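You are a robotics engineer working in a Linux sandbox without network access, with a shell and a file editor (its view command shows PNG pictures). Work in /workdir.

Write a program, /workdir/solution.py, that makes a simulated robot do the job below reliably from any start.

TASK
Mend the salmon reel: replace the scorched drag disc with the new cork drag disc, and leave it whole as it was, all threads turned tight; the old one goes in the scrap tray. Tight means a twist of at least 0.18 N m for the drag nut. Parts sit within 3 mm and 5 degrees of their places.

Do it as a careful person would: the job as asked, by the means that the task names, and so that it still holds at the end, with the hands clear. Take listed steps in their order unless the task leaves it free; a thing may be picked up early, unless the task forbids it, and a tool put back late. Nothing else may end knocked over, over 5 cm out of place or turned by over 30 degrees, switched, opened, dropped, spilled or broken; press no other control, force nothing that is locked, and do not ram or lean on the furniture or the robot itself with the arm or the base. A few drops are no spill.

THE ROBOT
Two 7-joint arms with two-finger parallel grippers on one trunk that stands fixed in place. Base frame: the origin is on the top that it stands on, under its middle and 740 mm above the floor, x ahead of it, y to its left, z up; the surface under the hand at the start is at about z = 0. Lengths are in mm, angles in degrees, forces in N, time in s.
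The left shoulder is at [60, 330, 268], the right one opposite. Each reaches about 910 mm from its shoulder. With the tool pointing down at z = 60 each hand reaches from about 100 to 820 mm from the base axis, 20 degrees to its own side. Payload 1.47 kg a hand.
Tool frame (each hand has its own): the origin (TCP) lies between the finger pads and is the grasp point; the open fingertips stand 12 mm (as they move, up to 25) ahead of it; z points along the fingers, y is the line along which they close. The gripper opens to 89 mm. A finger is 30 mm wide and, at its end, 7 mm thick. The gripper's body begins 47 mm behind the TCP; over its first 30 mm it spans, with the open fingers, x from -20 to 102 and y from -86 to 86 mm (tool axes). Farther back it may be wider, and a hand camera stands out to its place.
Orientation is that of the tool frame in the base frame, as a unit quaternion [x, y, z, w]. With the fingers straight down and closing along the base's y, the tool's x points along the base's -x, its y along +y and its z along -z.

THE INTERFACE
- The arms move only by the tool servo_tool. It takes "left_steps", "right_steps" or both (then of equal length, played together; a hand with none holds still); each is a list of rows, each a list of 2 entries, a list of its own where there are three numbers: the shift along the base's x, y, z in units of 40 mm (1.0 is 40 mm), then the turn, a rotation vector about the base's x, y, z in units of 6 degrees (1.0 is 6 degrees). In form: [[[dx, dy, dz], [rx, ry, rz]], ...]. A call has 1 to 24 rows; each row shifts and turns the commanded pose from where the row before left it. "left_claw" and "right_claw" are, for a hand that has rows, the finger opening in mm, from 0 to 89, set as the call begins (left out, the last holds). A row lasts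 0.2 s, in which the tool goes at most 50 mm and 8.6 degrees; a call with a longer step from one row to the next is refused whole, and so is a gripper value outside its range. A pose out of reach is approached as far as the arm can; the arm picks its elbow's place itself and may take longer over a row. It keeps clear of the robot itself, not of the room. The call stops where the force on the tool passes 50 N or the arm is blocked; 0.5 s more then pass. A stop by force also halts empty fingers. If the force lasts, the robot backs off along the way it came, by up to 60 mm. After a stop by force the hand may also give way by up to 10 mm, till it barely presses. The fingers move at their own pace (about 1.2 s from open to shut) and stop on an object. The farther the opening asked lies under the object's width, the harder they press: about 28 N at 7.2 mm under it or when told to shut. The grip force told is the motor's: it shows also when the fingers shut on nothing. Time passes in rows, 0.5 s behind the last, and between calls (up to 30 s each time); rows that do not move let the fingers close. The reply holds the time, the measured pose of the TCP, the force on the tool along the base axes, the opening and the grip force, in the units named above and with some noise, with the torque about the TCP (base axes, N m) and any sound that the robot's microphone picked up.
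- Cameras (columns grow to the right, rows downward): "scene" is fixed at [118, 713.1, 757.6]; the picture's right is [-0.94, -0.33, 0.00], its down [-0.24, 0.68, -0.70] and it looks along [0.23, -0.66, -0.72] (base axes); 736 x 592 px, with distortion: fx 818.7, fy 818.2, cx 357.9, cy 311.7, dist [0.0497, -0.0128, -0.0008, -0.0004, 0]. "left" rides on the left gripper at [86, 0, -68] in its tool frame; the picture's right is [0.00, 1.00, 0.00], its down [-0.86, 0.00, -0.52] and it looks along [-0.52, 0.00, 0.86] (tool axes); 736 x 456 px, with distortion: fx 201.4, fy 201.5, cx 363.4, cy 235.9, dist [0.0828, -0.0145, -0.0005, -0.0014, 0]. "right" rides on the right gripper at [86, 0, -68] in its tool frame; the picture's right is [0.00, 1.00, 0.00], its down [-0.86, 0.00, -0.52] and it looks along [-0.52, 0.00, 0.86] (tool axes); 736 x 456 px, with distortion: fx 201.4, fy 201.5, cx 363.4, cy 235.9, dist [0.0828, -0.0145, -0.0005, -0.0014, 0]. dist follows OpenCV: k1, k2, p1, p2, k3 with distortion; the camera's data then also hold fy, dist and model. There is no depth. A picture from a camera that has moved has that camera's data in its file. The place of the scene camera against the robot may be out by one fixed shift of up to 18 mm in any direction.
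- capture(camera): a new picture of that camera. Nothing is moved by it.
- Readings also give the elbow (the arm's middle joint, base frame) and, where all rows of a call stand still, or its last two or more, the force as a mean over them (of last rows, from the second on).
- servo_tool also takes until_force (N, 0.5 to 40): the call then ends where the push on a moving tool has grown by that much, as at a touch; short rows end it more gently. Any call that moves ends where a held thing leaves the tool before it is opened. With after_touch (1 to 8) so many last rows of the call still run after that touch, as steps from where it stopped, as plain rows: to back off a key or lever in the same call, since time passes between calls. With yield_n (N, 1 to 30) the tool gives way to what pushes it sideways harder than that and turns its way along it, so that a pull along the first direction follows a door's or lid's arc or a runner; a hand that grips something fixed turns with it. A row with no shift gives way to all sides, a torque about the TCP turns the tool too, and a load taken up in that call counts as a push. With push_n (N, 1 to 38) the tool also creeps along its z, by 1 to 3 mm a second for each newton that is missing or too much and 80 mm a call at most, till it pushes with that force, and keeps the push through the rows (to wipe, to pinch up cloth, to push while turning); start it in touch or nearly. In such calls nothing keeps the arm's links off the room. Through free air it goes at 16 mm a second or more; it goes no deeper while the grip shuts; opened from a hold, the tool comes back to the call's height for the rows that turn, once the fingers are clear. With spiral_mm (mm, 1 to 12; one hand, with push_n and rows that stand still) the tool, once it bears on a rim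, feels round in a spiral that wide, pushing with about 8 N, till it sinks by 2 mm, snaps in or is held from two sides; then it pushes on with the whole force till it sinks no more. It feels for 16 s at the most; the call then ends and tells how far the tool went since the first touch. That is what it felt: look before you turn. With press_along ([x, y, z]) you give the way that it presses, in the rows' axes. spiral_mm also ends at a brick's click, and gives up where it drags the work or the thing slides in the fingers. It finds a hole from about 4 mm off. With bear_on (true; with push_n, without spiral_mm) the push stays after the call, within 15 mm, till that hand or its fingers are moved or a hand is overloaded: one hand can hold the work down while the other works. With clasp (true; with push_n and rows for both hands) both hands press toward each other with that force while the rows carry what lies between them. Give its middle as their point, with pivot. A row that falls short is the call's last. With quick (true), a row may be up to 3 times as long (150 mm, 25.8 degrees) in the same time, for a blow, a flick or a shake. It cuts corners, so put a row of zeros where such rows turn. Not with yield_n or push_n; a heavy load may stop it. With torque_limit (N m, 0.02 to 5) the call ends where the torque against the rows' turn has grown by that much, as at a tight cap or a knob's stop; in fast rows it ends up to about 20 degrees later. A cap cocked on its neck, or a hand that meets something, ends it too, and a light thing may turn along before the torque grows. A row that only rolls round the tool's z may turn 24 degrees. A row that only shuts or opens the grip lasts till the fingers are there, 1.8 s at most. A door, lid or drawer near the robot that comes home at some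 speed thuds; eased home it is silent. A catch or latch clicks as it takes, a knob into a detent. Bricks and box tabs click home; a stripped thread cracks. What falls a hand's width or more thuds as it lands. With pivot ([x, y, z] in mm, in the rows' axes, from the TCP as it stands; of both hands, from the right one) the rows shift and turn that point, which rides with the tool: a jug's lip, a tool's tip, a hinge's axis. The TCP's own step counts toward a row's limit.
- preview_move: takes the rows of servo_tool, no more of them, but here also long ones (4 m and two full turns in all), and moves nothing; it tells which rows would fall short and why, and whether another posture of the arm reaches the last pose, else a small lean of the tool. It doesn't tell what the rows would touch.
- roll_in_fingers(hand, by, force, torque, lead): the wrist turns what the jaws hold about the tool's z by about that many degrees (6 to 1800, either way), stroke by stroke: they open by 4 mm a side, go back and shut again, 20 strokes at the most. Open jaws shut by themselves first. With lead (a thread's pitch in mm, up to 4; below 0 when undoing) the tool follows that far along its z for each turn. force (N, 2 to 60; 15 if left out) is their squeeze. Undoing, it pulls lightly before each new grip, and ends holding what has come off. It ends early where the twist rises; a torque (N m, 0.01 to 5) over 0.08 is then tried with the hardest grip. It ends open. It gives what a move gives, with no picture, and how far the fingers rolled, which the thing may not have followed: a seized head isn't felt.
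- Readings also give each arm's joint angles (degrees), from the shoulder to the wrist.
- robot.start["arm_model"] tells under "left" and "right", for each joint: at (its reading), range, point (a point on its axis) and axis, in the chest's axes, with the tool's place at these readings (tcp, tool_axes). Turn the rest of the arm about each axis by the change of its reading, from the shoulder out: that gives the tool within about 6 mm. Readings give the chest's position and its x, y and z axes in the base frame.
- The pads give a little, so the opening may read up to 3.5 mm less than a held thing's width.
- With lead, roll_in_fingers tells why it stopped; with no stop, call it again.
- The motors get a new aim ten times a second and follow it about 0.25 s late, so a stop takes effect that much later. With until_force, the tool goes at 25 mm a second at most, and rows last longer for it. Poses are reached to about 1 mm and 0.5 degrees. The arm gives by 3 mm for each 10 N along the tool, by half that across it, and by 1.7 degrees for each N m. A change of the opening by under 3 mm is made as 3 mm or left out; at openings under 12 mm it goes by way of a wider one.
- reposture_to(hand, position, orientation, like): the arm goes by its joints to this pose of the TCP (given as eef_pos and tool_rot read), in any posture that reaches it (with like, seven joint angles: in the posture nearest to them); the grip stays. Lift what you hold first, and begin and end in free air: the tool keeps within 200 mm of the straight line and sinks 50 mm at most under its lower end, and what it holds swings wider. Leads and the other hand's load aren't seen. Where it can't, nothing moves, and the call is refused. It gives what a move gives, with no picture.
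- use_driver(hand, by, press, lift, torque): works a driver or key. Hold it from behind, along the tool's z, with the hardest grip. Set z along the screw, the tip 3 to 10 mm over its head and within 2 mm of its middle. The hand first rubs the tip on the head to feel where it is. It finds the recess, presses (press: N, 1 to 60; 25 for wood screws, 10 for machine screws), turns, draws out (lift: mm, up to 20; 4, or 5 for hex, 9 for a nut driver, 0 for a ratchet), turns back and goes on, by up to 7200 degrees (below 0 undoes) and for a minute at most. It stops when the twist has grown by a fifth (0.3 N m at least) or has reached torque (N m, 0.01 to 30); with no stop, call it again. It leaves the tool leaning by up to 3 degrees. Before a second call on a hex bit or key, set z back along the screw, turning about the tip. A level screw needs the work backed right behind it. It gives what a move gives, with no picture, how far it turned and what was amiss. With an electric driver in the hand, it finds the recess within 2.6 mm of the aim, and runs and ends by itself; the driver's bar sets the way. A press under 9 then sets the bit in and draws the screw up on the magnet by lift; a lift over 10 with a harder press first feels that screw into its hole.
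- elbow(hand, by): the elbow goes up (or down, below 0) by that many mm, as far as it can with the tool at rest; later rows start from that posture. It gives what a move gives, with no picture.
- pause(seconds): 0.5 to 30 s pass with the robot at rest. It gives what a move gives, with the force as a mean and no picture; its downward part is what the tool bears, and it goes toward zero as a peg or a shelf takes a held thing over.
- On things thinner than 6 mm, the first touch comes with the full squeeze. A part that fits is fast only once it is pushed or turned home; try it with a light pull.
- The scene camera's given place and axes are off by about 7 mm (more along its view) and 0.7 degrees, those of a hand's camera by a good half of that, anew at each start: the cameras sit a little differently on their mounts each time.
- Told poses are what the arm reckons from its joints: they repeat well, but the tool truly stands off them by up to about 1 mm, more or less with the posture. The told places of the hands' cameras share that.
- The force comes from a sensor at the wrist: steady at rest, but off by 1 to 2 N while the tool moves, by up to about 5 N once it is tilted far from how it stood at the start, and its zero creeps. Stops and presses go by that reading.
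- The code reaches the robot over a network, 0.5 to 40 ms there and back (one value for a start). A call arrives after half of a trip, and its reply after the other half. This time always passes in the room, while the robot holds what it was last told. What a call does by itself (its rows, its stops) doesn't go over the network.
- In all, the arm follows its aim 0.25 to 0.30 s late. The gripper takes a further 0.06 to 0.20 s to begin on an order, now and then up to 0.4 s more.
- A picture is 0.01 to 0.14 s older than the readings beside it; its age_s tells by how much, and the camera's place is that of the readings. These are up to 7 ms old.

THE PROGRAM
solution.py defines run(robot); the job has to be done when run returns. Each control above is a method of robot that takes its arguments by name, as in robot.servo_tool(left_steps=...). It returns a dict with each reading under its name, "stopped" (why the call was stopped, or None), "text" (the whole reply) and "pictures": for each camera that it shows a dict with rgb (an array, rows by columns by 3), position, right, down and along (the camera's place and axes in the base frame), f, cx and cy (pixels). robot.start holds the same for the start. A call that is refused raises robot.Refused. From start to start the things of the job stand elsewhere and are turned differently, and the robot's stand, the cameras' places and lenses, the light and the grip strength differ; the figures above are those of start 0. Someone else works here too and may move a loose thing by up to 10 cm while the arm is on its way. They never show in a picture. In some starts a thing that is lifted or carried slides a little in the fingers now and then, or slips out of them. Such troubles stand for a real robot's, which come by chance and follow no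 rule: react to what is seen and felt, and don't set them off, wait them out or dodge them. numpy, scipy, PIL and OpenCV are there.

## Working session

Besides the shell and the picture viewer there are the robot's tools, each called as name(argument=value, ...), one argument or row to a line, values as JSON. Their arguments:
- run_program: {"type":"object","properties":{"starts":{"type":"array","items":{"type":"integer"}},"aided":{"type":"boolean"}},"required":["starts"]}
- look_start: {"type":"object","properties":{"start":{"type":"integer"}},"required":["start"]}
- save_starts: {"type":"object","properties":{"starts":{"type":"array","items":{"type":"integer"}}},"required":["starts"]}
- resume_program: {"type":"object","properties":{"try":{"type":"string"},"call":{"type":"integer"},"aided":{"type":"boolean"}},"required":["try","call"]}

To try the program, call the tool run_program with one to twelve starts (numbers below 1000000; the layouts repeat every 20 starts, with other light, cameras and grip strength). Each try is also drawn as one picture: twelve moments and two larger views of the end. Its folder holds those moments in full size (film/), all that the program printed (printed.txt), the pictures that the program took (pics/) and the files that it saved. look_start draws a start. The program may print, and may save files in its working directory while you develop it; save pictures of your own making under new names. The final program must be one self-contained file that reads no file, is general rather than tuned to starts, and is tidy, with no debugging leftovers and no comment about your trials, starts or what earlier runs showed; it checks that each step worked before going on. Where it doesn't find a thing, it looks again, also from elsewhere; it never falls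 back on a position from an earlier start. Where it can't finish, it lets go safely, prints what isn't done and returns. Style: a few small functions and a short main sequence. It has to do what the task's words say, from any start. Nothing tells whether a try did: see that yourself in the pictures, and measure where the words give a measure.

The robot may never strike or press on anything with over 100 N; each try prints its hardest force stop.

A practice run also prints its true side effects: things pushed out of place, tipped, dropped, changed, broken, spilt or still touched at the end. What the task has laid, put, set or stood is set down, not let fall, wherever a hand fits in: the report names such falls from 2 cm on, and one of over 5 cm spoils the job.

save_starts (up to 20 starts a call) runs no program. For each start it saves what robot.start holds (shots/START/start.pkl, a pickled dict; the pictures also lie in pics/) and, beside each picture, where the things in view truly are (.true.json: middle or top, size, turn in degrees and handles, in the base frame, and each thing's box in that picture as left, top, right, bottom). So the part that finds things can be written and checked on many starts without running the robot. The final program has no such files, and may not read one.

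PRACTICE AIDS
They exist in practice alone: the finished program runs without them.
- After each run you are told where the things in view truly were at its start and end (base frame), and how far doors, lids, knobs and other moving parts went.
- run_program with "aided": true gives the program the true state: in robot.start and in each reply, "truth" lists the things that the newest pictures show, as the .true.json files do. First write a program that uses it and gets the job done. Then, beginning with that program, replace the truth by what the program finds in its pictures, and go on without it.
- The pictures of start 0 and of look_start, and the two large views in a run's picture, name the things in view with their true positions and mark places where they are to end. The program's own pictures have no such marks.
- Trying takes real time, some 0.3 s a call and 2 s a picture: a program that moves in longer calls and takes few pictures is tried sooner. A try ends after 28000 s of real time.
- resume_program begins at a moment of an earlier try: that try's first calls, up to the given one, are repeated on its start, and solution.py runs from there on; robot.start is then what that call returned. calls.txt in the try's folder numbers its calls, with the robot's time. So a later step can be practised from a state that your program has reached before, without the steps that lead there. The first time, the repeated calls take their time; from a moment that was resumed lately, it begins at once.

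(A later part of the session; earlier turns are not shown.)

```bash
cd /workdir && ls dev runs | head -100 && cat dev/main.py
```

```text
dev:
a.png
b.png
b.sh
e1.py
e2.py
hook.py
k1.py
lay.py
ld.py
lib.py
m1.py
main.py
mont.py
orth.py
sceneA.png
sceneB.png
show.py
t1.py
v0.py
v1.py
x1.py
x2.py
x3.py

runs:
002_start0
003_start0
004_start0
005_start0
006_start0
007_start0
008_start0
009_start0
010_start0
011_start13
012_start13
013_start13
014_start11
015_start11
015_start4
016_start11
016_start2
016_start4
016_start7
017_start2
018_start11
018_start15
018_start19
018_start4
018_start7
018_start8
019_start15
020_start15
021_start15
"""Replace the scorched drag disc of a salmon reel.

The right hand deals with the nut, the collar and the scorched disc, the left
hand with the spool and the cork disc. Lengths are in mm, angles in degrees, base frame.
"""
from dataclasses import dataclass

import cv2
import numpy as np
from scipy.optimize import least_squares
from scipy.spatial.transform import Rotation

UP = np.array([0.0, 0.0, 1.0])
HIGH, LOW = 370.0, 165.0    # travelling heights: over the leaflet, over the reel
SPINDLE_TOP = 101.0
THREAD_TOP = 96.5           # underside of the nut where it meets the thread
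HOLE_RING = 34.0            # radius of the ring of holes in the spool's face
ROLL_MIN, ROLL_MAX = -150.0, 25.0   # a stroke on the nut keeps the camera off the trunk
TIGHT = 0.30                # N m

# Features of a picture, as weights of log red, log green and log blue.
DARK, WARM, RED, YELLOW = (-1, 0, 0), (1, 0, -1), (1, -1, 0), (0, 1, -1)


class Trouble(Exception):
    """A step cannot be done."""


@dataclass(eq=False)
class Part:
    """Heights count from the part's underside."""
    name: str
    width: float            # where the fingers take it
    seat: float             # height of its underside in the whole reel
    grip: float             # height of the fingertips on it
    face: float             # height of the mark by which it is seen


NUT = Part("drag nut", 36, 89, 9, 17)
COLLAR = Part("thrust collar", 22, 80, 2, 9)
SPOOL = Part("spool", 28, 41, 29.5, 26)
NEW_DISC = Part("cork disc", 46, 32, 1.5, 9)
OLD_DISC = Part("scorched disc", 46, 32, 1.5, 9)
TRAY = Part("scrap tray", 90, 0, 0, 18)


# ---------------------------------------------------------------- geometry

def at(point, z):
    return np.array([point[0], point[1], z], float)


def unit(angle):
    angle = np.radians(angle)
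    return np.stack([np.cos(angle), np.sin(angle), 0 * angle], -1)


def bearing(offset):
    return np.degrees(np.arctan2(offset[..., 1], offset[..., 0]))


def span(offset):
    return np.hypot(offset[..., 0], offset[..., 1])


def wrap(angle, period=360):
    return (angle + period / 2) % period - period / 2


def pointing(yaw, lean=0.0):
    """Fingers down, the camera towards `yaw`, the wrist leaning that way by `lean`."""
    return Rotation.from_euler("ZYX", [yaw, lean, 180], degrees=True)


def fingertip(opening):
    """How far the fingertips stand ahead of the tool's origin."""
    return np.sqrt(55**2 - (opening / 2 - 9)**2) - 30


# ------------------------------------------------------------------ seeing

class View:
    """A hand camera's picture, its pose corrected by `mount` (shift, turn)."""

    def __init__(self, picture, mount):
        self.picture = picture
        axes = np.array([picture["right"], picture["down"], picture["along"]]).T
        self.origin = picture["position"] + axes @ mount[:3]
        self.axes = axes @ Rotation.from_rotvec(mount[3:], degrees=True).as_matrix()

    def pixels(self, points):
        lens = self.picture
        k1, k2, p1, p2, k3 = lens["dist"]
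        local = (points - self.origin) @ self.axes
        x, y = (local[..., i] / np.maximum(local[..., 2], 1e-3) for i in (0, 1))
        r2 = np.minimum(x * x + y * y, 5)
        scale = 1 + k1 * r2 + k2 * r2**2 + k3 * r2**3
        u = x * scale + 2 * p1 * x * y + p2 * (r2 + 2 * x * x)
        v = y * scale + 2 * p2 * x * y + p1 * (r2 + 2 * y * y)
        return np.stack([lens["cx"] + lens["f"] * u, lens["cy"] + lens["fy"] * v], -1)

    def colours(self, points):
        """Log colours at a two-dimensional array of points; black outside the picture."""
        smooth = cv2.GaussianBlur(self.picture["rgb"].astype("f4"), (0, 0), 0.6)
        return np.log(cv2.remap(smooth, self.pixels(points).astype("f4"), None, cv2.INTER_LINEAR) + 8)

    def ring(self, centre, radius):
        return self.colours(centre + radius * unit(np.arange(0.0, 360, 10))[None])[0]

    def on_level(self, point, z):
        """Where the line of sight through `point` meets the height z."""
        ray = point - self.origin
        return self.origin + ray * (z - self.origin[2]) / ray[2]


def grid(centre, half, cell):
    steps = np.arange(-half, half + cell / 2, cell)
    return centre + np.stack(np.broadcast_arrays(steps[:, None], steps[None], 0.0), -1)


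def blobs(view, centre, half, feature, size, contrast, roundness=0.5):
    """Middles of the patches, `size` across, that stand out in `feature`; the clearest first."""
    cell = max(size / 40, half / 350)
    points = grid(centre, half + size, cell)
    image = view.colours(points) @ np.array(feature, "f4")
    window = np.ones((int(1.5 * size / cell) | 1,) * 2, "u1")
    image = cv2.morphologyEx(image, cv2.MORPH_TOPHAT, window)
    _, labels, stats, _ = cv2.connectedComponentsWithStats((image > contrast).astype("u1"))
    nominal = np.pi * (size / cell / 2)**2
    found = []
    for label in np.flatnonzero(stats[1:, 4] > 0.3 * nominal) + 1:
        left, top, width, height, _ = stats[label]
        box = np.s_[top:top + height, left:left + width]
        patch = np.where(labels[box] == label, image[box], 0)
        peak = np.percentile(patch[patch > 0], 60)
        outline = cv2.convexHull(cv2.findNonZero((patch > peak / 2).astype("u1")))
        inside = points[box][cv2.fillConvexPoly(np.zeros(patch.shape, "u1"), outline, 1) > 0]
        if 0.5 < len(inside) / nominal < 1.7:
            narrow, wide = np.linalg.eigvalsh(np.cov(inside[:, :2].T))
            if narrow > roundness * wide and span(inside.mean(0) - centre) < half * 1.42:
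                found.append((peak, inside.mean(0)))
    return [middle for _, middle in sorted(found, key=lambda blob: -blob[0])]


def see_spool(view, centre, half):
    """The middle of the spool's face, the bearing of its knobs and its holes, or None."""
    holes = np.array(blobs(view, centre, half + HOLE_RING, YELLOW, 15, 0.45, 0.6)).reshape(-1, 3)
    best = holes[:0]
    for a in holes:
        for b in holes[abs(span(holes - a) - 26) < 4]:
            guess = (a + b) / 2 + HOLE_RING * np.cos(np.pi / 8) * unit(bearing(b - a) + 90)
            on_ring = holes[abs(span(holes - guess) - HOLE_RING) < 5]
            if len(on_ring) > len(best):
                best, middle = on_ring, guess
    if len(best) < 4:
        return None
    for _ in range(8):
        angles = bearing(best - middle)
        turn = np.degrees(np.angle(np.exp(8j * np.radians(angles)).sum())) / 8
        slots = turn + 45 * np.round((angles - turn) / 45)
        middle = (best - HOLE_RING * unit(slots)).mean(0)
    if span(best - middle - HOLE_RING * unit(slots)).max() > 2.5:
        return None
    lines = turn + 45.0 * np.arange(4)
    ends = view.colours(middle + 43 * unit(np.array([lines, lines + 180])))
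    knobs = lines[ends[..., 2].max(0).argmin()]
    return middle, knobs, best


def see(view, part, centre, half):
    """Where the part's mark may be on the level of `centre`; the likeliest place first."""
    def warmth(point, radius):
        return np.percentile((view.ring(point, radius) - table) @ WARM, 25)

    if part is SPOOL:
        return list(see_spool(view, centre, half) or [])[:1]
    if part is TRAY:
        return blobs(view, centre, half, RED, 115, 0.35, 0.3)
    if part is NUT:
        return blobs(view, centre, half, DARK, 37, 0.4)
    table = np.median(view.colours(grid(at(view.origin, 0), 120, 10)), axis=(0, 1))
    bores = blobs(view, centre, half, DARK, 9, 0.22, 0.3)
    if part is COLLAR:
        return [p for p in bores if warmth(p, 7.5) > 0.4 > warmth(p, 18)]
    if part is NEW_DISC:
        return [p for p in bores if min(warmth(p, 10), warmth(p, 17)) > 0.35]
    return [p for p in bores if abs(warmth(p, 10)) < 0.3]


def bare_spots(view, room):
    """The places with `room` of bare table all round them."""
    points = grid(at(view.origin, 0), 360, 3)
    image = cv2.GaussianBlur(view.colours(points), (0, 0), 1)
    edges = np.hypot(*np.gradient(image, axis=(0, 1))).max(-1) > 0.05
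    dark = image[..., 1] < np.percentile(image[..., 1], 70) - 0.9
    clear = 3 * cv2.distanceTransform((~edges & ~dark).astype("u1"), cv2.DIST_L2, 5)
    return points[clear > room]


# ------------------------------------------------------------------ moving

class Arm:
    def __init__(self, robot, side):
        self.robot, self.side = robot, side
        self.sign = 1 if side == "left" else -1
        self.base = np.array([60.0, 330.0 * self.sign, 0.0])
        self.mount = np.zeros(6)    # correction of the camera's pose
        self.reel = None            # the spindle's axis as this arm reckons it
        self.spots = []             # free places where it can put parts aside
        self.part = None            # what the fingers hold
        self.hold = None            # the middle of its underside, in the tool's frame
        self.read(robot.start)

    def read(self, reply):
        self.pos = np.array(reply[self.side + "_eef_pos"], float)
        self.rot = Rotation.from_quat(reply[self.side + "_tool_rot"])
        self.yaw, self.lean, _ = self.rot.as_euler("ZYX", degrees=True)
        self.force = np.array(reply[self.side + "_wrist_force"], float)
        self.twist = reply[self.side + "_torque"][2]
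        self.opening = reply[self.side + "_grip_width"]
        self.joints = reply[self.side + "_joint angles"]
        return reply.get("stopped")

    def heading(self, point):
        return bearing(point - self.base)

    def roll(self):
        """How far the wrist is rolled from having the camera face outwards."""
        wrist = self.sign * self.joints[6]
        return wrist + wrap(self.yaw - self.heading(self.pos) - wrist)

    def rows(self, shift=0 * UP, turn=0 * UP, step=40, swing=8, rest=0, claw=None, **options):
        """Shift and turn evenly; tells why it was stopped, if it was."""
        count = int(np.ceil(max(np.linalg.norm(shift) / step, np.linalg.norm(turn) / swing, 1)))
        rows = [[list(shift / count / 40), list(turn / count / 6)]] * count + [[[0] * 3] * 2] * rest
        if claw is not None:
            options[self.side + "_claw"] = float(claw)
        for first in range(0, len(rows), 24):
            options[self.side + "_steps"] = rows[first:first + 24]
            stopped = self.read(self.robot.servo_tool(**options))
            if stopped:
                return stopped
        return None

    def move(self, goal, rot=None, **options):
        """In a straight line through free air."""
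        turn = 0 * UP if rot is None else (rot * self.rot.inv()).as_rotvec(degrees=True)
        stopped = self.rows(goal - self.pos, turn, **options)
        if stopped or np.linalg.norm(goal - self.pos) > 6:
            raise Trouble(f"the {self.side} hand does not get to {goal.round()}")

    def feel(self, goal, force=3, step=2):
        """Slowly to `goal` or to a touch; tells how far it fell short."""
        self.rows(goal - self.pos, step=step, until_force=force)
        return np.linalg.norm(goal - self.pos)

    def grip(self, opening):
        self.rows(claw=opening)

    def rise(self, z):
        if self.pos[2] < z - 5:
            self.move(at(self.pos, z))

    def lift_elbow(self):
        if abs(self.joints[2]) > 20:
            self.read(self.robot.elbow(hand=self.side, by=150))

    def travel(self, goal, yaw, lean=0.0):
        """Up, across and down, keeping off the arm's own base and the wrist off its stops."""
        self.rise(goal[2])
        line = np.linspace(self.pos, at(goal, self.pos[2]), 101)
        headings = self.heading(line)
        rolls = np.linspace(self.roll(), wrap(yaw - headings[-1]), 101)
        swept = abs(headings - headings[0])
        legs = int(swept[-1] // 45) + 1
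        for i in [*np.searchsorted(swept, swept[-1] * np.arange(1, legs) / legs), 100]:
            reach = max(span(line[i] - self.base), 215 * (i < 100))
            via = at(self.base + reach * unit(headings[i]), line[i, 2])
            turn = headings[i] + rolls[i] - self.heading(self.pos) - self.roll()
            if abs(turn) > 90:
                self.rows(turn=(rolls[i] - self.roll()) * UP, swing=20)
            self.move(via, pointing(headings[i] + rolls[i], lean * (i == 100)))
            self.lift_elbow()
        self.move(goal, pointing(yaw, lean))

    def facing(self, point):
        """Yaw and lean with which the hand gets down to `point`."""
        reach = span(point - self.base)
        if 175 < reach < 660:
            return -90.0 * self.sign, 0.0
        return self.heading(point), np.degrees(np.arcsin((np.clip(reach, 215, 645) - reach) / 247))

    def look(self):
        self.rows(rest=1)
        return View(self.robot.capture(camera=self.side)["pictures"][self.side], self.mount)

    def holds(self, part):
        """Whether the fingers are (still) stopped by this part."""
        if self.part is part and not -4 < self.opening - part.width < 2.5:
            self.part = None
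        return self.part is part

    def close_on(self, part, underside):
        self.grip(part.width - 12)
        self.part, self.hold = part, self.rot.inv().apply(underside - self.pos)
        return self.holds(part)

    def let_go(self, margin=12):
        self.grip(self.part.width + margin)
        self.part = None

    def take(self, part, underside):
        """From straight above, turned as the hand is; tells whether it has the part."""
        goal = underside + part.grip * UP - self.rot.apply(UP) * fingertip(part.width)
        self.move(goal + 26 * UP, claw=part.width + 16)
        if self.feel(goal, 4, 3) > 3.5:
            return False
        self.move(at(goal, max(goal[2], self.pos[2])))
        return self.close_on(part, underside)

    def carried_to(self, underside):
        """Where the tool is when the held part's underside is at this place."""
        return underside - self.rot.apply(self.hold)

    def set_down(self, place, margin=12):
        """Lower the held part till it bears, and let go unless something was in the way."""
        goal = self.carried_to(place)
        self.move(goal + 50 * UP)
        self.feel(goal - 6 * UP)
        if not self.holds(self.part) or self.pos[2] > goal[2] + 8:
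            return False
        self.let_go(margin)
        return True


# ------------------------------------------------------------------ the job

class Job:
    def __init__(self, robot):
        self.left, self.right = Arm(robot, "left"), Arm(robot, "right")
        self.place = {}     # where each loose thing last lay: the middle of its underside
        self.knobs = 90.0   # bearing of the spool's knobs

    def stand_by(self, arm):
        arm.travel(np.array([320.0, 420.0 * arm.sign, HIGH]), 0)

    # Finding things

    def search(self, arm, part):
        """Look over the table until two lookouts agree on where the part is."""
        level = part.face + (part.seat if arm.reel is None and part is SPOOL else 0)
        level += 13 * (part is NEW_DISC)
        seen = []
        for x, y in (270, 130), (290, 300), (250, 20), (330, 450), (230, 220), (250, -100):
            arm.travel(np.array([x, y * arm.sign, HIGH]), 0)
            found = see(arm.look(), part, at(arm.pos, level) - [30, 0, 0], 420)
            for point in found:
                if any(span(point - other) < 18 for other in seen):
                    self.place[part] = point - part.face * UP
                    return
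            seen += found
        raise Trouble(f"the {part.name} is nowhere to be seen")

    def calibrate(self, arm):
        """Find the spindle's axis and the camera's true pose from the holes in the spool."""
        centre = at(self.place[SPOOL], SPOOL.seat + SPOOL.face)
        sights = []
        for roll, z in (60, 215), (145, 165), (60, 145), (-25, 165), (20, 200), (100, 200), (0, 180):
            arm.travel(at(centre, z), arm.heading(centre) + roll * arm.sign)
            view = arm.look()
            found = see_spool(view, centre, 40)
            if found:
                centre, self.knobs, holes = found
                sights.append((view, view.pixels(holes), bearing(holes - centre)))
            if len(sights) == 4:
                break
        else:
            raise Trouble("the holes of the spool cannot be made out")

        def misfit(x):
            errors = [x[:3] / 20, x[3:6] / 2]
            for view, pixels, angles in sights:
                slots = self.knobs + 45 * np.round((angles - self.knobs) / 45) + x[8]
                holes = at(x[6:8], centre[2]) + HOLE_RING * unit(slots)
                errors.append((View(view.picture, x[:6]).pixels(holes) - pixels).ravel())
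            return np.concatenate(errors)

        fit = least_squares(misfit, np.r_[arm.mount, centre[:2], 0], loss="soft_l1", f_scale=0.2)
        if np.median(abs(fit.fun)) > 0.5:
            raise Trouble("the views of the spool do not agree")
        arm.mount, arm.reel = fit.x[:6], at(fit.x[6:8], 0)
        self.place[SPOOL] = at(arm.reel, SPOOL.seat)

    def find_room(self, arm, room):
        """Note the bare places on this arm's side, the handiest first."""
        self.stand_by(arm)
        spots = bare_spots(arm.look(), room)
        reach = span(spots - arm.base)
        aside = (spots[:, 1] - arm.reel[1]) * arm.sign
        spots = spots[(reach > 250) & (reach < 520) & (aside > 250) & (spots[:, 0] > 220)]
        arm.spots = spots[np.argsort(span(spots - arm.reel - [70, 470 * arm.sign, 0]))]

    def survey(self):
        left, right = self.left, self.right
        for arm in left, right:
            arm.rise(HIGH)
        self.stand_by(right)
        self.search(left, SPOOL)
        self.calibrate(left)
        self.stand_by(left)
        self.calibrate(right)
        self.search(right, TRAY)
        self.find_room(right, 65)

    def locate(self, arm, part):
        """Look at a loose part from two heights and end above it; tells whether it is there."""
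        sights = []
        for z in 200, 90:
            mark = self.place[part] + part.face * UP
            yaw, lean = arm.facing(mark)
            above = mark + z * UP - 24 * pointing(yaw, lean).apply(UP) * [1, 1, 0]
            if not sights or span(above - arm.pos) > 25:
                arm.travel(at(above, max(above[2], LOW)), yaw, lean)
            arm.move(above, pointing(yaw, lean), claw=max(part.width + 16, 70))
            view = arm.look()
            found = see(view, part, mark, 12 if sights else 130)
            if not found:
                return False
            sights.append((view, min(found, key=lambda point: span(point - mark))))
            self.place[part] = sights[-1][1] - part.face * UP
        (far, a), (near, b) = sights
        levels = np.array([0.0, 13.0] if part is NEW_DISC else [0.0]) + part.face
        gaps = [span(far.on_level(a, z) - near.on_level(b, z)) for z in levels]
        mark = near.on_level(b, levels[np.argmin(gaps)])
        self.place[part] = mark - part.face * UP
        if part is SPOOL:
            self.knobs = (see_spool(near, mark, 12) or (mark, self.knobs))[1]
        return min(gaps) < 6

    # Handling parts

    def spool_yaw(self, point):
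        """The yaw at which the fingers go down between the spool's knobs."""
        middle = np.clip(-90, self.left.heading(point) - 75, self.left.heading(point) + 75)
        return middle + wrap(self.knobs - middle, 180)

    def fetch(self, arm, part):
        for _ in range(5):
            if part not in self.place or not self.locate(arm, part):
                arm.rise(LOW)
                self.search(arm, part)
                continue
            place = self.place[part]
            if part is SPOOL:
                arm.rows(turn=(wrap(self.spool_yaw(place) - arm.heading(place)) - arm.roll()) * UP, swing=20)
            if part is NUT:     # a first grip, crosswise, sets it in the middle of the hand
                across = -np.copysign(90, arm.roll()) * UP
                arm.rows(turn=across, swing=20)
                if arm.take(part, place):
                    place = arm.pos + arm.rot.apply(arm.hold * [1, 0, 1])
                    arm.let_go(16)
                arm.rise(70)
                arm.rows(turn=-across, swing=20)
            arm.take(part, place)
            arm.rise(LOW)
            if arm.holds(part):
                return
        raise Trouble(f"the {part.name} cannot be picked up")

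    def put_aside(self, arm, part):
        while arm.holds(part):
            if not len(arm.spots):
                raise Trouble(f"there is no room to put the {part.name} aside")
            spot = self.place[part] = arm.spots[0]
            arm.spots = arm.spots[span(arm.spots - spot) > 100]
            arm.travel(at(spot, LOW), *arm.facing(spot))
            if arm.holds(part):
                arm.set_down(spot)
            arm.rise(LOW)

    def lift_off(self, arm, part, yaw):
        """Draw a part up off the spindle."""
        for _ in range(3):
            arm.travel(at(arm.reel, LOW), yaw)
            if arm.take(part, at(arm.reel, part.seat)):
                arm.feel(arm.carried_to(at(arm.reel, SPINDLE_TOP + 14)), 15, 5)
                if arm.holds(part):
                    return arm.rise(LOW)
            arm.grip(part.width + 16)
        raise Trouble(f"the {part.name} does not come off")

    def slide_on(self, arm, part, seat):
        """Bring the held part down over the spindle; tells whether it reached `seat`."""
        entry, home = (arm.carried_to(at(arm.reel, z)) for z in (SPINDLE_TOP, seat))
        arm.move(entry + 8 * UP)
        arm.move(entry + 6 * UP)
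        for _ in range(3):      # it may catch on the spindle's tip and on the step under the thread
            arm.feel(at(arm.pos, home[2] - 3))
            if arm.holds(part) and arm.pos[2] > home[2] + 2.3:
                wide = 5 if arm.pos[2] > entry[2] - 3 else 2
                arm.rows(rest=1, push_n=8, spiral_mm=wide, press_along=[0, 0, -1])
            if not arm.holds(part) or arm.pos[2] < home[2] + 2.3:
                break
        return arm.holds(part) and arm.pos[2] < home[2] + 2.3

    def fit(self, arm, part, seat):
        """Fetch a part and bring it down on the spindle as far as `seat`."""
        for _ in range(4):
            self.fetch(arm, part)
            yaw = arm.heading(arm.reel) + ROLL_MAX if part is NUT else -90 * arm.sign
            arm.travel(at(arm.reel, LOW + 10), yaw, arm.lean)
            if arm.holds(part) and self.slide_on(arm, part, seat):
                return
            arm.rise(LOW)
            if arm.holds(part):
                self.put_aside(arm, part)
        raise Trouble(f"the {part.name} does not go onto the spindle")

    # The nut

    def regrip_nut(self, roll):
        """Open, wind the wrist back to `roll` and take the nut again."""
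        arm = self.right
        z = NUT.seat + 12 + fingertip(NUT.width)
        arm.grip(NUT.width + 14)
        arm.rows(turn=(roll - arm.roll()) * UP, swing=23.5)
        arm.lift_elbow()
        arm.move(at(arm.reel, z), pointing(arm.heading(arm.reel) + roll))
        if not arm.close_on(NUT, at(arm.reel, THREAD_TOP)):
            raise Trouble("the drag nut is not between the fingers")

    def unscrew(self):
        arm = self.right
        for _ in range(24):
            self.regrip_nut(ROLL_MIN)
            start = arm.pos[2]
            arm.rows(turn=(ROLL_MAX - ROLL_MIN) * UP, swing=23.5, push_n=4, press_along=[0, 0, 1])
            if arm.pos[2] > start + 2.2 and arm.feel(arm.pos + 15 * UP, 7, 1.5) < 4 and arm.holds(NUT):
                return arm.rise(LOW)
        raise Trouble("the drag nut does not come off")

    def screw_down(self):
        """Run the nut down and pull it tight; tells whether it got tight."""
        arm = self.right
        for _ in range(32):
            if arm.roll() < ROLL_MIN + 30:
                self.regrip_nut(ROLL_MAX)
            turn = (ROLL_MIN - arm.roll()) * UP
            if arm.rows(turn=turn, swing=12, push_n=4, torque_limit=0.1):
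                for step in range(10):
                    arm.rows(turn=-2.5 * UP, rest=3)
                    if arm.twist > TIGHT:
                        return True
                    if step > 2 and arm.twist < 0.07:
                        break
        return False

    def nut_top(self):
        """Feel how high the nut stands."""
        arm = self.right
        arm.let_go(14)
        arm.move(at(arm.reel, LOW - 10))
        arm.grip(14)
        arm.feel(at(arm.reel, 128), 3, 1.5)
        top = arm.pos[2] - fingertip(14)
        arm.rise(LOW)
        return top

    # The steps

    def remove_nut(self):
        arm = self.right
        arm.travel(at(arm.reel, LOW), arm.heading(arm.reel) + ROLL_MIN)
        arm.move(at(arm.reel, 142), claw=NUT.width + 16)
        if arm.feel(at(arm.reel, 126), 4, 3) > 4:
            raise Trouble("the fingers do not get round the drag nut")
        self.unscrew()
        self.put_aside(arm, NUT)

    def remove_collar(self):
        self.lift_off(self.right, COLLAR, 90)
        self.put_aside(self.right, COLLAR)
        self.stand_by(self.right)

    def remove_spool(self):
        """Lift the spool, and pull the old disc from its underside if it clings there."""
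        left, right = self.left, self.right
        self.find_room(left, 110)
        left.travel(at(left.reel, LOW), -90)
        found = see_spool(left.look(), at(left.reel, SPOOL.seat + SPOOL.face), 12)
        self.knobs = found[1] if found else self.knobs
        self.lift_off(left, SPOOL, self.spool_yaw(left.reel))
        for arm, y in (left, 50), (right, -130):
            arm.travel(np.array([350, y, HIGH + 20]), 0)
            arm.move(arm.pos, Rotation.from_euler("x", 90 * arm.sign, degrees=True), swing=6)
        underside = left.pos + left.rot.apply(left.hold)
        right.move(underside - [0, 38, 0], claw=OLD_DISC.width + 14)
        right.feel(underside - [0, 14, 0])
        right.move(right.pos - [0, 3, 0])
        right.close_on(OLD_DISC, right.pos + [0, 25, 0])
        right.feel(right.pos - [0, 15, 0], 25)
        right.move(right.pos - [0, 110, 0])
        for arm in right, left:
            arm.move(arm.pos, pointing(0), swing=6)
        self.put_aside(left, SPOOL)

    def scrap_old_disc(self):
        arm = self.right
        if not arm.holds(OLD_DISC):
            self.lift_off(arm, OLD_DISC, 90)
        for _ in range(3):
            tray = self.place[TRAY]
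            arm.travel(at(tray, 200), *arm.facing(tray))
            found = see(arm.look(), TRAY, at(tray, TRAY.face), 130)
            if not found:
                raise Trouble("the scrap tray is gone")
            self.place[TRAY] = at(found[0], 0)
            if span(found[0] - tray) < 15:
                break
        if not arm.holds(OLD_DISC) or not arm.set_down(at(self.place[TRAY], 4), 5):
            raise Trouble("the scorched disc was lost on the way")
        arm.rise(LOW)
        if not see(arm.look(), OLD_DISC, at(self.place[TRAY], 4 + OLD_DISC.face), 30):
            print("The scorched disc cannot be made out in the tray.")
        self.stand_by(arm)

    def refit(self, arm, part):
        self.fit(arm, part, part.seat)
        arm.let_go()
        arm.rise(LOW)

    def refit_nut(self):
        self.fit(self.right, NUT, THREAD_TOP)
        if not self.screw_down():
            raise Trouble("the drag nut does not get tight")
        if abs(self.nut_top() - NUT.seat - 23) > 2.5:
            raise Trouble("the drag nut is tight but not at its place")

    def withdraw(self):
        """Set down whatever is still held, and take the hands clear."""
        for arm in self.left, self.right:
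            try:
                if arm.part and span(arm.pos - arm.reel) < 12 and arm.pos[2] < 135:
                    arm.let_go()
                elif arm.part:
                    self.put_aside(arm, arm.part)
                arm.rise(260)
            except (Trouble, arm.robot.Refused) as trouble:
                print(f"The {arm.side} hand is not clear: {trouble}")


def run(robot):
    job = Job(robot)
    steps = [
        ("find the reel and the tray", job.survey),
        ("take off the drag nut", job.remove_nut),
        ("take off the thrust collar", job.remove_collar),
        ("take off the spool", job.remove_spool),
        ("put the scorched disc in the tray", job.scrap_old_disc),
        ("fit the cork disc", lambda: job.refit(job.left, NEW_DISC)),
        ("put back the spool", lambda: job.refit(job.left, SPOOL)),
        ("clear the way", lambda: job.stand_by(job.left)),
        ("put back the thrust collar", lambda: job.refit(job.right, COLLAR)),
        ("screw the drag nut tight", job.refit_nut),
    ]
    for done, (_, step) in enumerate(steps):
        try:
            step()
        except (Trouble, robot.Refused) as trouble:
            print(f"Stopped: {trouble}. Not done: {'; '.join(name for name, _ in steps[done:])}.")
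            break
    else:
        print("The reel is mended.")
    job.withdraw()
```

```bash
cd /workdir && cat dev/hook.py dev/b.sh dev/ld.py dev/show.py; cat dev/x3.py; cat runs/021_start15/printed.txt | head -80
```

```text
# ===== development hook =====
import pickle, sys, traceback
np.set_printoptions(suppress=True, precision=1, linewidth=250)
_run = run
class Proxy:
    def __init__(s, robot):
        s.r = robot; s.start = robot.start; s.Refused = robot.Refused; s.n = 0; s.T = {}
    def __getattr__(s, name):
        def call(**kw):
            f = sys._getframe(1); names = []
            while f and f.f_code.co_name != 'run':
                if f.f_code.co_name not in ('rows', '<lambda>'): names.append(f.f_code.co_name)
                f = f.f_back
            tag = '/'.join(names[::-1][-3:])
            try: rep = getattr(s.r, name)(**kw)
            except s.Refused as e:
                print('REFUSED', tag, name, kw, e); raise
            s.n += 1
            side = kw.get('hand') or kw.get('camera') or ('left' if 'left_steps' in kw else 'right')
            if name == 'capture':
                p = dict(rep['pictures'][side]); p['rgb'] = cv2.imencode('.png', p['rgb'])[1]
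                arm = getattr(s.job, side, None)
                pickle.dump({'pic': p, 'truth': rep.get('truth'), 'mount': arm and arm.mount, 'pos': arm and arm.pos, 'rot': arm and arm.rot.as_quat()}, open(f"{s.n:03d}_{side[0]}_{names[::-1][-2] if len(names)>1 else ''}.pkl", 'wb'))
                held = ''
                if arm and arm.part:
                    H = {'drag nut': 11.5, 'thrust collar': 4.5, 'spool': 23.5, 'cork disc': 4.5, 'scorched disc': 4.5}[arm.part.name]
                    for t in rep.get('truth') or []:
                        if 'centre' in t and t['name'].replace('drag disc', 'disc').replace('reel ', '') == arm.part.name:
                            held = f" HELD {arm.part.name} off {arm.rot.inv().apply(np.array(t['centre']) - H * UP - arm.pos) - arm.hold} tilt {t['tilt']} w {arm.opening}"
                print(f'{s.n:3d} PIC {tag}{held}')
            else:
                e = Rotation.from_quat(rep[side + '_tool_rot']).as_euler('ZYX', degrees=True)
                st = (rep['stopped'] or '').split('): ')[-1][:40]
                print(f"{s.n:3d} {rep['time']:5.0f} {side[0]} {tag:34s} {np.array(rep[side+'_eef_pos'])} e{e[:2]} f{np.array(rep[side+'_wrist_force'])} t{rep[side+'_torque'][2]} w{rep[side+'_grip_width']} j{np.round(rep[side+'_joint angles']).astype(int).tolist()} {st}")
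                for l in rep['text'].split('\n'):
                    if l and not l.startswith(('left_', 'right_', 'chest', 'time', 'stopped')) and 'joints allow' not in l: print('      >', l[:250])
            for t in rep.get('truth') or []:
                if 'centre' in t and name == 'capture':
                    c = np.r_[t['centre'], t['tilt']]
                    if t['name'] not in s.T or np.abs(s.T[t['name']] - c).max() > 1.5:
                        print('      TRUTH', t['name'], c[:3], 'yaw', t['yaw'], 'tilt', t['tilt']); s.T[t['name']] = c
            return rep
        return call
def _watch(cls, name, show):
    old = getattr(cls, name)
    def new(self, *a, **k):
        r = old(self, *a, **k); print('   ==', name, show(self, r, *a)); return r
    setattr(cls, name, new)
_watch(Job, 'calibrate', lambda j, r, arm: (arm.mount.round(2).tolist(), arm.reel.round(2).tolist(), j.knobs))
_watch(Job, 'search', lambda j, r, arm, p: (p.name, j.place.get(p)))
_watch(Job, 'locate', lambda j, r, arm, p: (p.name, r, j.place.get(p)))
_watch(Job, 'find_room', lambda j, r, arm, room: (len(arm.spots), arm.spots[:1]))
_watch(Job, 'slide_on', lambda j, r, arm, p, seat: (p.name, r, (arm.pos + arm.rot.apply(arm.hold) - at(arm.reel, seat))))
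_watch(Job, 'nut_top', lambda j, r: r)
_init = Job.__init__
def _init2(self, robot): _init(self, robot); robot.job = self
Job.__init__ = _init2
_move = Arm.move
def _move2(self, goal, *a, **k):
    _move(self, goal, *a, **k)
    f = sys._getframe(1).f_code.co_name
    if self.part is not None and (f == 'travel' or f == 'rise' and self.pos[2] < 200): self.robot.capture(camera=self.side)
if HELD_PICS: Arm.move = _move2
def run(robot):
    _run(Proxy(robot))
#!/bin/sh
# build: main + hook (+ extra)
cd /workdir; (cat dev/main.py; echo "HELD_PICS = ${HELD:-1}"; cat dev/hook.py $1) > solution.py; python3 -c "import ast;ast.parse(open('/workdir/solution.py').read())"
import sys, pickle, glob, cv2, numpy as np, importlib.util
spec = importlib.util.spec_from_file_location('M', '/workdir/dev/main.py'); M = importlib.util.module_from_spec(spec); sys.modules['M']=M; spec.loader.exec_module(M)
np.set_printoptions(suppress=True, precision=1, linewidth=200)
def load(f, mount=None):
    d = pickle.load(open(f, 'rb')); p = dict(d['pic'])
    if p['rgb'].ndim != 3: p['rgb'] = cv2.imdecode(p['rgb'], 1)
    m = d.get('mount') if mount is None else mount
    d['view'] = M.View(p, np.zeros(6) if m is None else m)
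    d['T'] = {t['name']: t for t in d.get('truth') or [] if 'centre' in t}
    return d
def top(view, c, half, cell, gam=0.6):
    im = (np.exp(view.colours(M.grid(np.array(c, float), half, cell))) - 8).clip(0, 255)
    return (255 * (im[::-1, ::-1, ::-1] / 255) ** gam).astype('u1').copy()
import sys, pickle, cv2, numpy as np
# show.py out cols scale crop|- gamma files   (png-encoded or raw pkls)
out, cols, sc, crop, gam = sys.argv[1], int(sys.argv[2]), float(sys.argv[3]), sys.argv[4], float(sys.argv[5])
ims=[]
for f in sys.argv[6:]:
    if f.endswith('.pkl'):
        r=pickle.load(open(f,'rb'))['pic']['rgb']
        im = r if r.ndim==3 else cv2.imdecode(r,1)
        im=im[...,::-1].copy()
    else: im=cv2.imread(f)
    if crop!='-':
        a,b,c,d=map(int,crop.split(',')); im=im[b:d,a:c]
    im=(255*(im/255.)**gam).astype('u1')
    im=cv2.resize(im,None,fx=sc,fy=sc,interpolation=cv2.INTER_CUBIC)
    cv2.putText(im,'/'.join(f.split('/')[-2:])[-40:],(4,14),0,0.45,(0,255,255),1)
    ims.append(im)
while len(ims)%cols: ims.append(np.zeros_like(ims[0]))
cv2.imwrite(out,np.vstack([np.hstack(ims[i:i+cols]) for i in range(0,len(ims),cols)]))
def run(robot):
    P = Proxy(robot); j = Job(P); L = j.left
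    reel = np.array([260.7, 0.2, 0])
    p = reel + [0, -128, 0]
    L.move(at(p, 170), pointing(0)); L.move(at(p, 75)); L.feel(at(p, 55), 3, 1.5)
    L.rows(shift=1.0*UP, rest=2)
    for k in range(22):
        L.rows(shift=np.array([0, 1.0, 0]), rest=2)
        if abs(L.force[1]) > 20: break
    L.rows(shift=np.array([0, -1.0, 4]), rest=2)
    L.rows(shift=np.array([0, 0, 30.]), rest=2)
    L.move(np.array([260., -260, 130])); P.capture(camera='left'); P.capture(camera='scene')
  1   318 l move                               [ 261.3 -128.   169.3] e[0.1 0.2] f[ 0.  -0.2 -1.9] t-0.01 w27.9 j[28, 12, 41, 115, -9, 56, 73] 
  2   319 l move                               [ 259.7 -126.5   74.5] e[0.  0.2] f[-0.2 -0.3 -1.8] t0.0 w27.9 j[32, 22, 36, 121, -19, 43, 80] 
  3   322 l feel                               [ 261.4 -128.    64. ] e[0.  0.2] f[-0.1 -0.2 -1.8] t-0.02 w27.9 j[32, 24, 35, 120, -20, 42, 80] the force on the tool changed by as much
  4   323 l                                    [ 261.4 -128.1   64.4] e[0.  0.2] f[-0.1 -0.2 -1.7] t-0.02 w27.9 j[32, 24, 35, 120, -20, 42, 80] 
  5   324 l                                    [ 260.7 -127.4   64.8] e[0.  0.2] f[-0.2  0.  -2. ] t-0.02 w27.9 j[32, 24, 35, 121, -20, 42, 80] 
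  6   325 l                                    [ 261.2 -126.6   64.8] e[0.  0.2] f[-0.1 -0.2 -2.2] t-0.02 w27.9 j[32, 23, 35, 121, -20, 42, 80] 
  7   326 l                                    [ 261.3 -125.    65. ] e[0.  0.2] f[ 0.1 -0.3 -2. ] t-0.02 w27.9 j[32, 23, 35, 121, -20, 42, 80] 
  8   328 l                                    [ 260.8 -123.5   64.2] e[0.  0.2] f[-0.2 -0.3 -1.8] t-0.01 w27.9 j[32, 23, 35, 121, -20, 41, 80] 
  9   329 l                                    [ 260.8 -123.5   64.6] e[0.  0.2] f[-0.1 -0.3 -1.9] t-0.02 w27.9 j[32, 23, 35, 121, -20, 41, 80] 
 10   330 l                                    [ 260.8 -122.4   65.2] e[0.  0.2] f[-0.1 -0.1 -2.2] t-0.02 w27.9 j[32, 23, 35, 122, -20, 41, 80] 
 11   331 l                                    [ 261.4 -121.4   64.6] e[0.  0.2] f[ 0.  -0.1 -2.1] t-0.02 w27.9 j[32, 23, 35, 122, -20, 41, 80] 
 12   332 l                                    [ 261.2 -120.1   64.6] e[0.  0.2] f[-0.2 -0.7 -1.9] t-0.01 w27.9 j[31, 22, 35, 122, -19, 41, 80] 
 13   333 l                                    [ 261.1 -119.7   64.6] e[-0.   0.1] f[ 0.2 -2.8 -1.5] t-0.02 w27.9 j[31, 22, 35, 123, -19, 40, 79] 
 14   335 l                                    [ 261.  -119.7   64.5] e[-0.1  0.1] f[-0.1 -3.1 -1.8] t-0.02 w27.9 j[31, 22, 35, 123, -19, 40, 79] 
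 15   336 l                                    [ 261.1 -119.3   65.1] e[-0.1  0.2] f[-0.2 -4.3 -2.2] t-0.01 w27.9 j[31, 22, 36, 123, -19, 40, 79] 
 16   337 l                                    [ 261.  -118.7   65.6] e[-0.1  0.1] f[ 0.3 -5.4 -1.9] t0.0 w27.9 j[31, 22, 36, 123, -19, 40, 79] 
 17   338 l                                    [ 260.8 -118.1   66.2] e[-0.1  0.1] f[ 0.4 -5.8 -2.1] t-0.01 w27.9 j[31, 21, 36, 124, -19, 40, 79] 
 18   339 l                                    [ 261.  -117.6   66.7] e[-0.2  0.2] f[-0.2 -6.9 -1. ] t0.01 w27.9 j[30, 21, 36, 124, -19, 39, 79] 
 19   340 l                                    [ 261.  -117.2   67. ] e[-0.2 -0. ] f[ 0.1 -7.7 -0.5] t-0.01 w27.9 j[30, 21, 36, 124, -19, 39, 79] 
 20   342 l                                    [ 260.9 -116.7   67.9] e[-0.2 -0. ] f[ 0.3 -7.9  0. ] t-0.01 w27.9 j[30, 21, 36, 124, -18, 39, 79] 
 21   343 l                                    [ 261.5 -116.5   67.5] e[-0.2  0.1] f[-0.3 -8.3  0.1] t0.0 w27.9 j[30, 21, 36, 124, -18, 39, 78] 
 22   344 l                                    [ 261.4 -115.2   68.6] e[-0.1 -0. ] f[ 0.  -8.4  0.3] t-0.01 w28.3 j[30, 20, 36, 124, -18, 39, 78] 
 23   345 l                                    [ 261.5 -114.5   68.8] e[-0.2 -0. ] f[ 0.  -8.8  0.5] t-0.01 w28.3 j[30, 20, 36, 125, -18, 39, 78] 
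 24   346 l                                    [ 261.5 -114.5   68.9] e[-0.2 -0. ] f[ 0.  -9.4  1.5] t0.0 w28.3 j[30, 20, 36, 125, -18, 39, 78] 
 25   347 l                                    [ 261.4 -113.9   69.4] e[-0.2 -0.1] f[  0.  -10.4   2.3] t0.0 w28.3 j[30, 20, 36, 125, -18, 38, 78] 
 26   348 l                                    [ 261.7 -113.3   70.2] e[-0.2 -0.1] f[  0.1 -10.4   2.3] t0.01 w28.3 j[30, 20, 36, 125, -18, 38, 78] 
 27   350 l                                    [ 261.6 -111.8   72. ] e[-0.1 -0. ] f[-0.1 -7.6  1. ] t-0.01 w28.3 j[30, 20, 36, 125, -17, 39, 78] 
 28   350 l                                    [ 260.4 -106.6   98.5] e[0.  0.2] f[ 0.1 -0.2 -0.3] t-0.02 w16.0 j[28, 16, 38, 124, -14, 44, 75] the held thing left the tool; the comman
 29   352 l move                               [ 260.3 -259.9  129.1] e[0.  0.3] f[0.3 0.1 0. ] t-0.01 w16.0 j[47, 40, 33, 83, -22, 64, 84] 
 30 PIC 
      TRUTH cork drag disc [256. 280.  18.] yaw -113.0 tilt 0
      TRUTH reel spool [ 260. -119.   33.] yaw -4.0 tilt 0
      TRUTH thrust collar [ 268. -547.    5.] yaw -89.0 tilt 0
      TRUTH drag nut [ 331. -469.   12.] yaw 33.0 tilt 0
      TRUTH scrap tray [ 330. -310.   11.] yaw -90.0 tilt 0
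      TRUTH reel leaflet [ 545. -125.  133.] yaw -97.0 tilt 0
 31 PIC 
```

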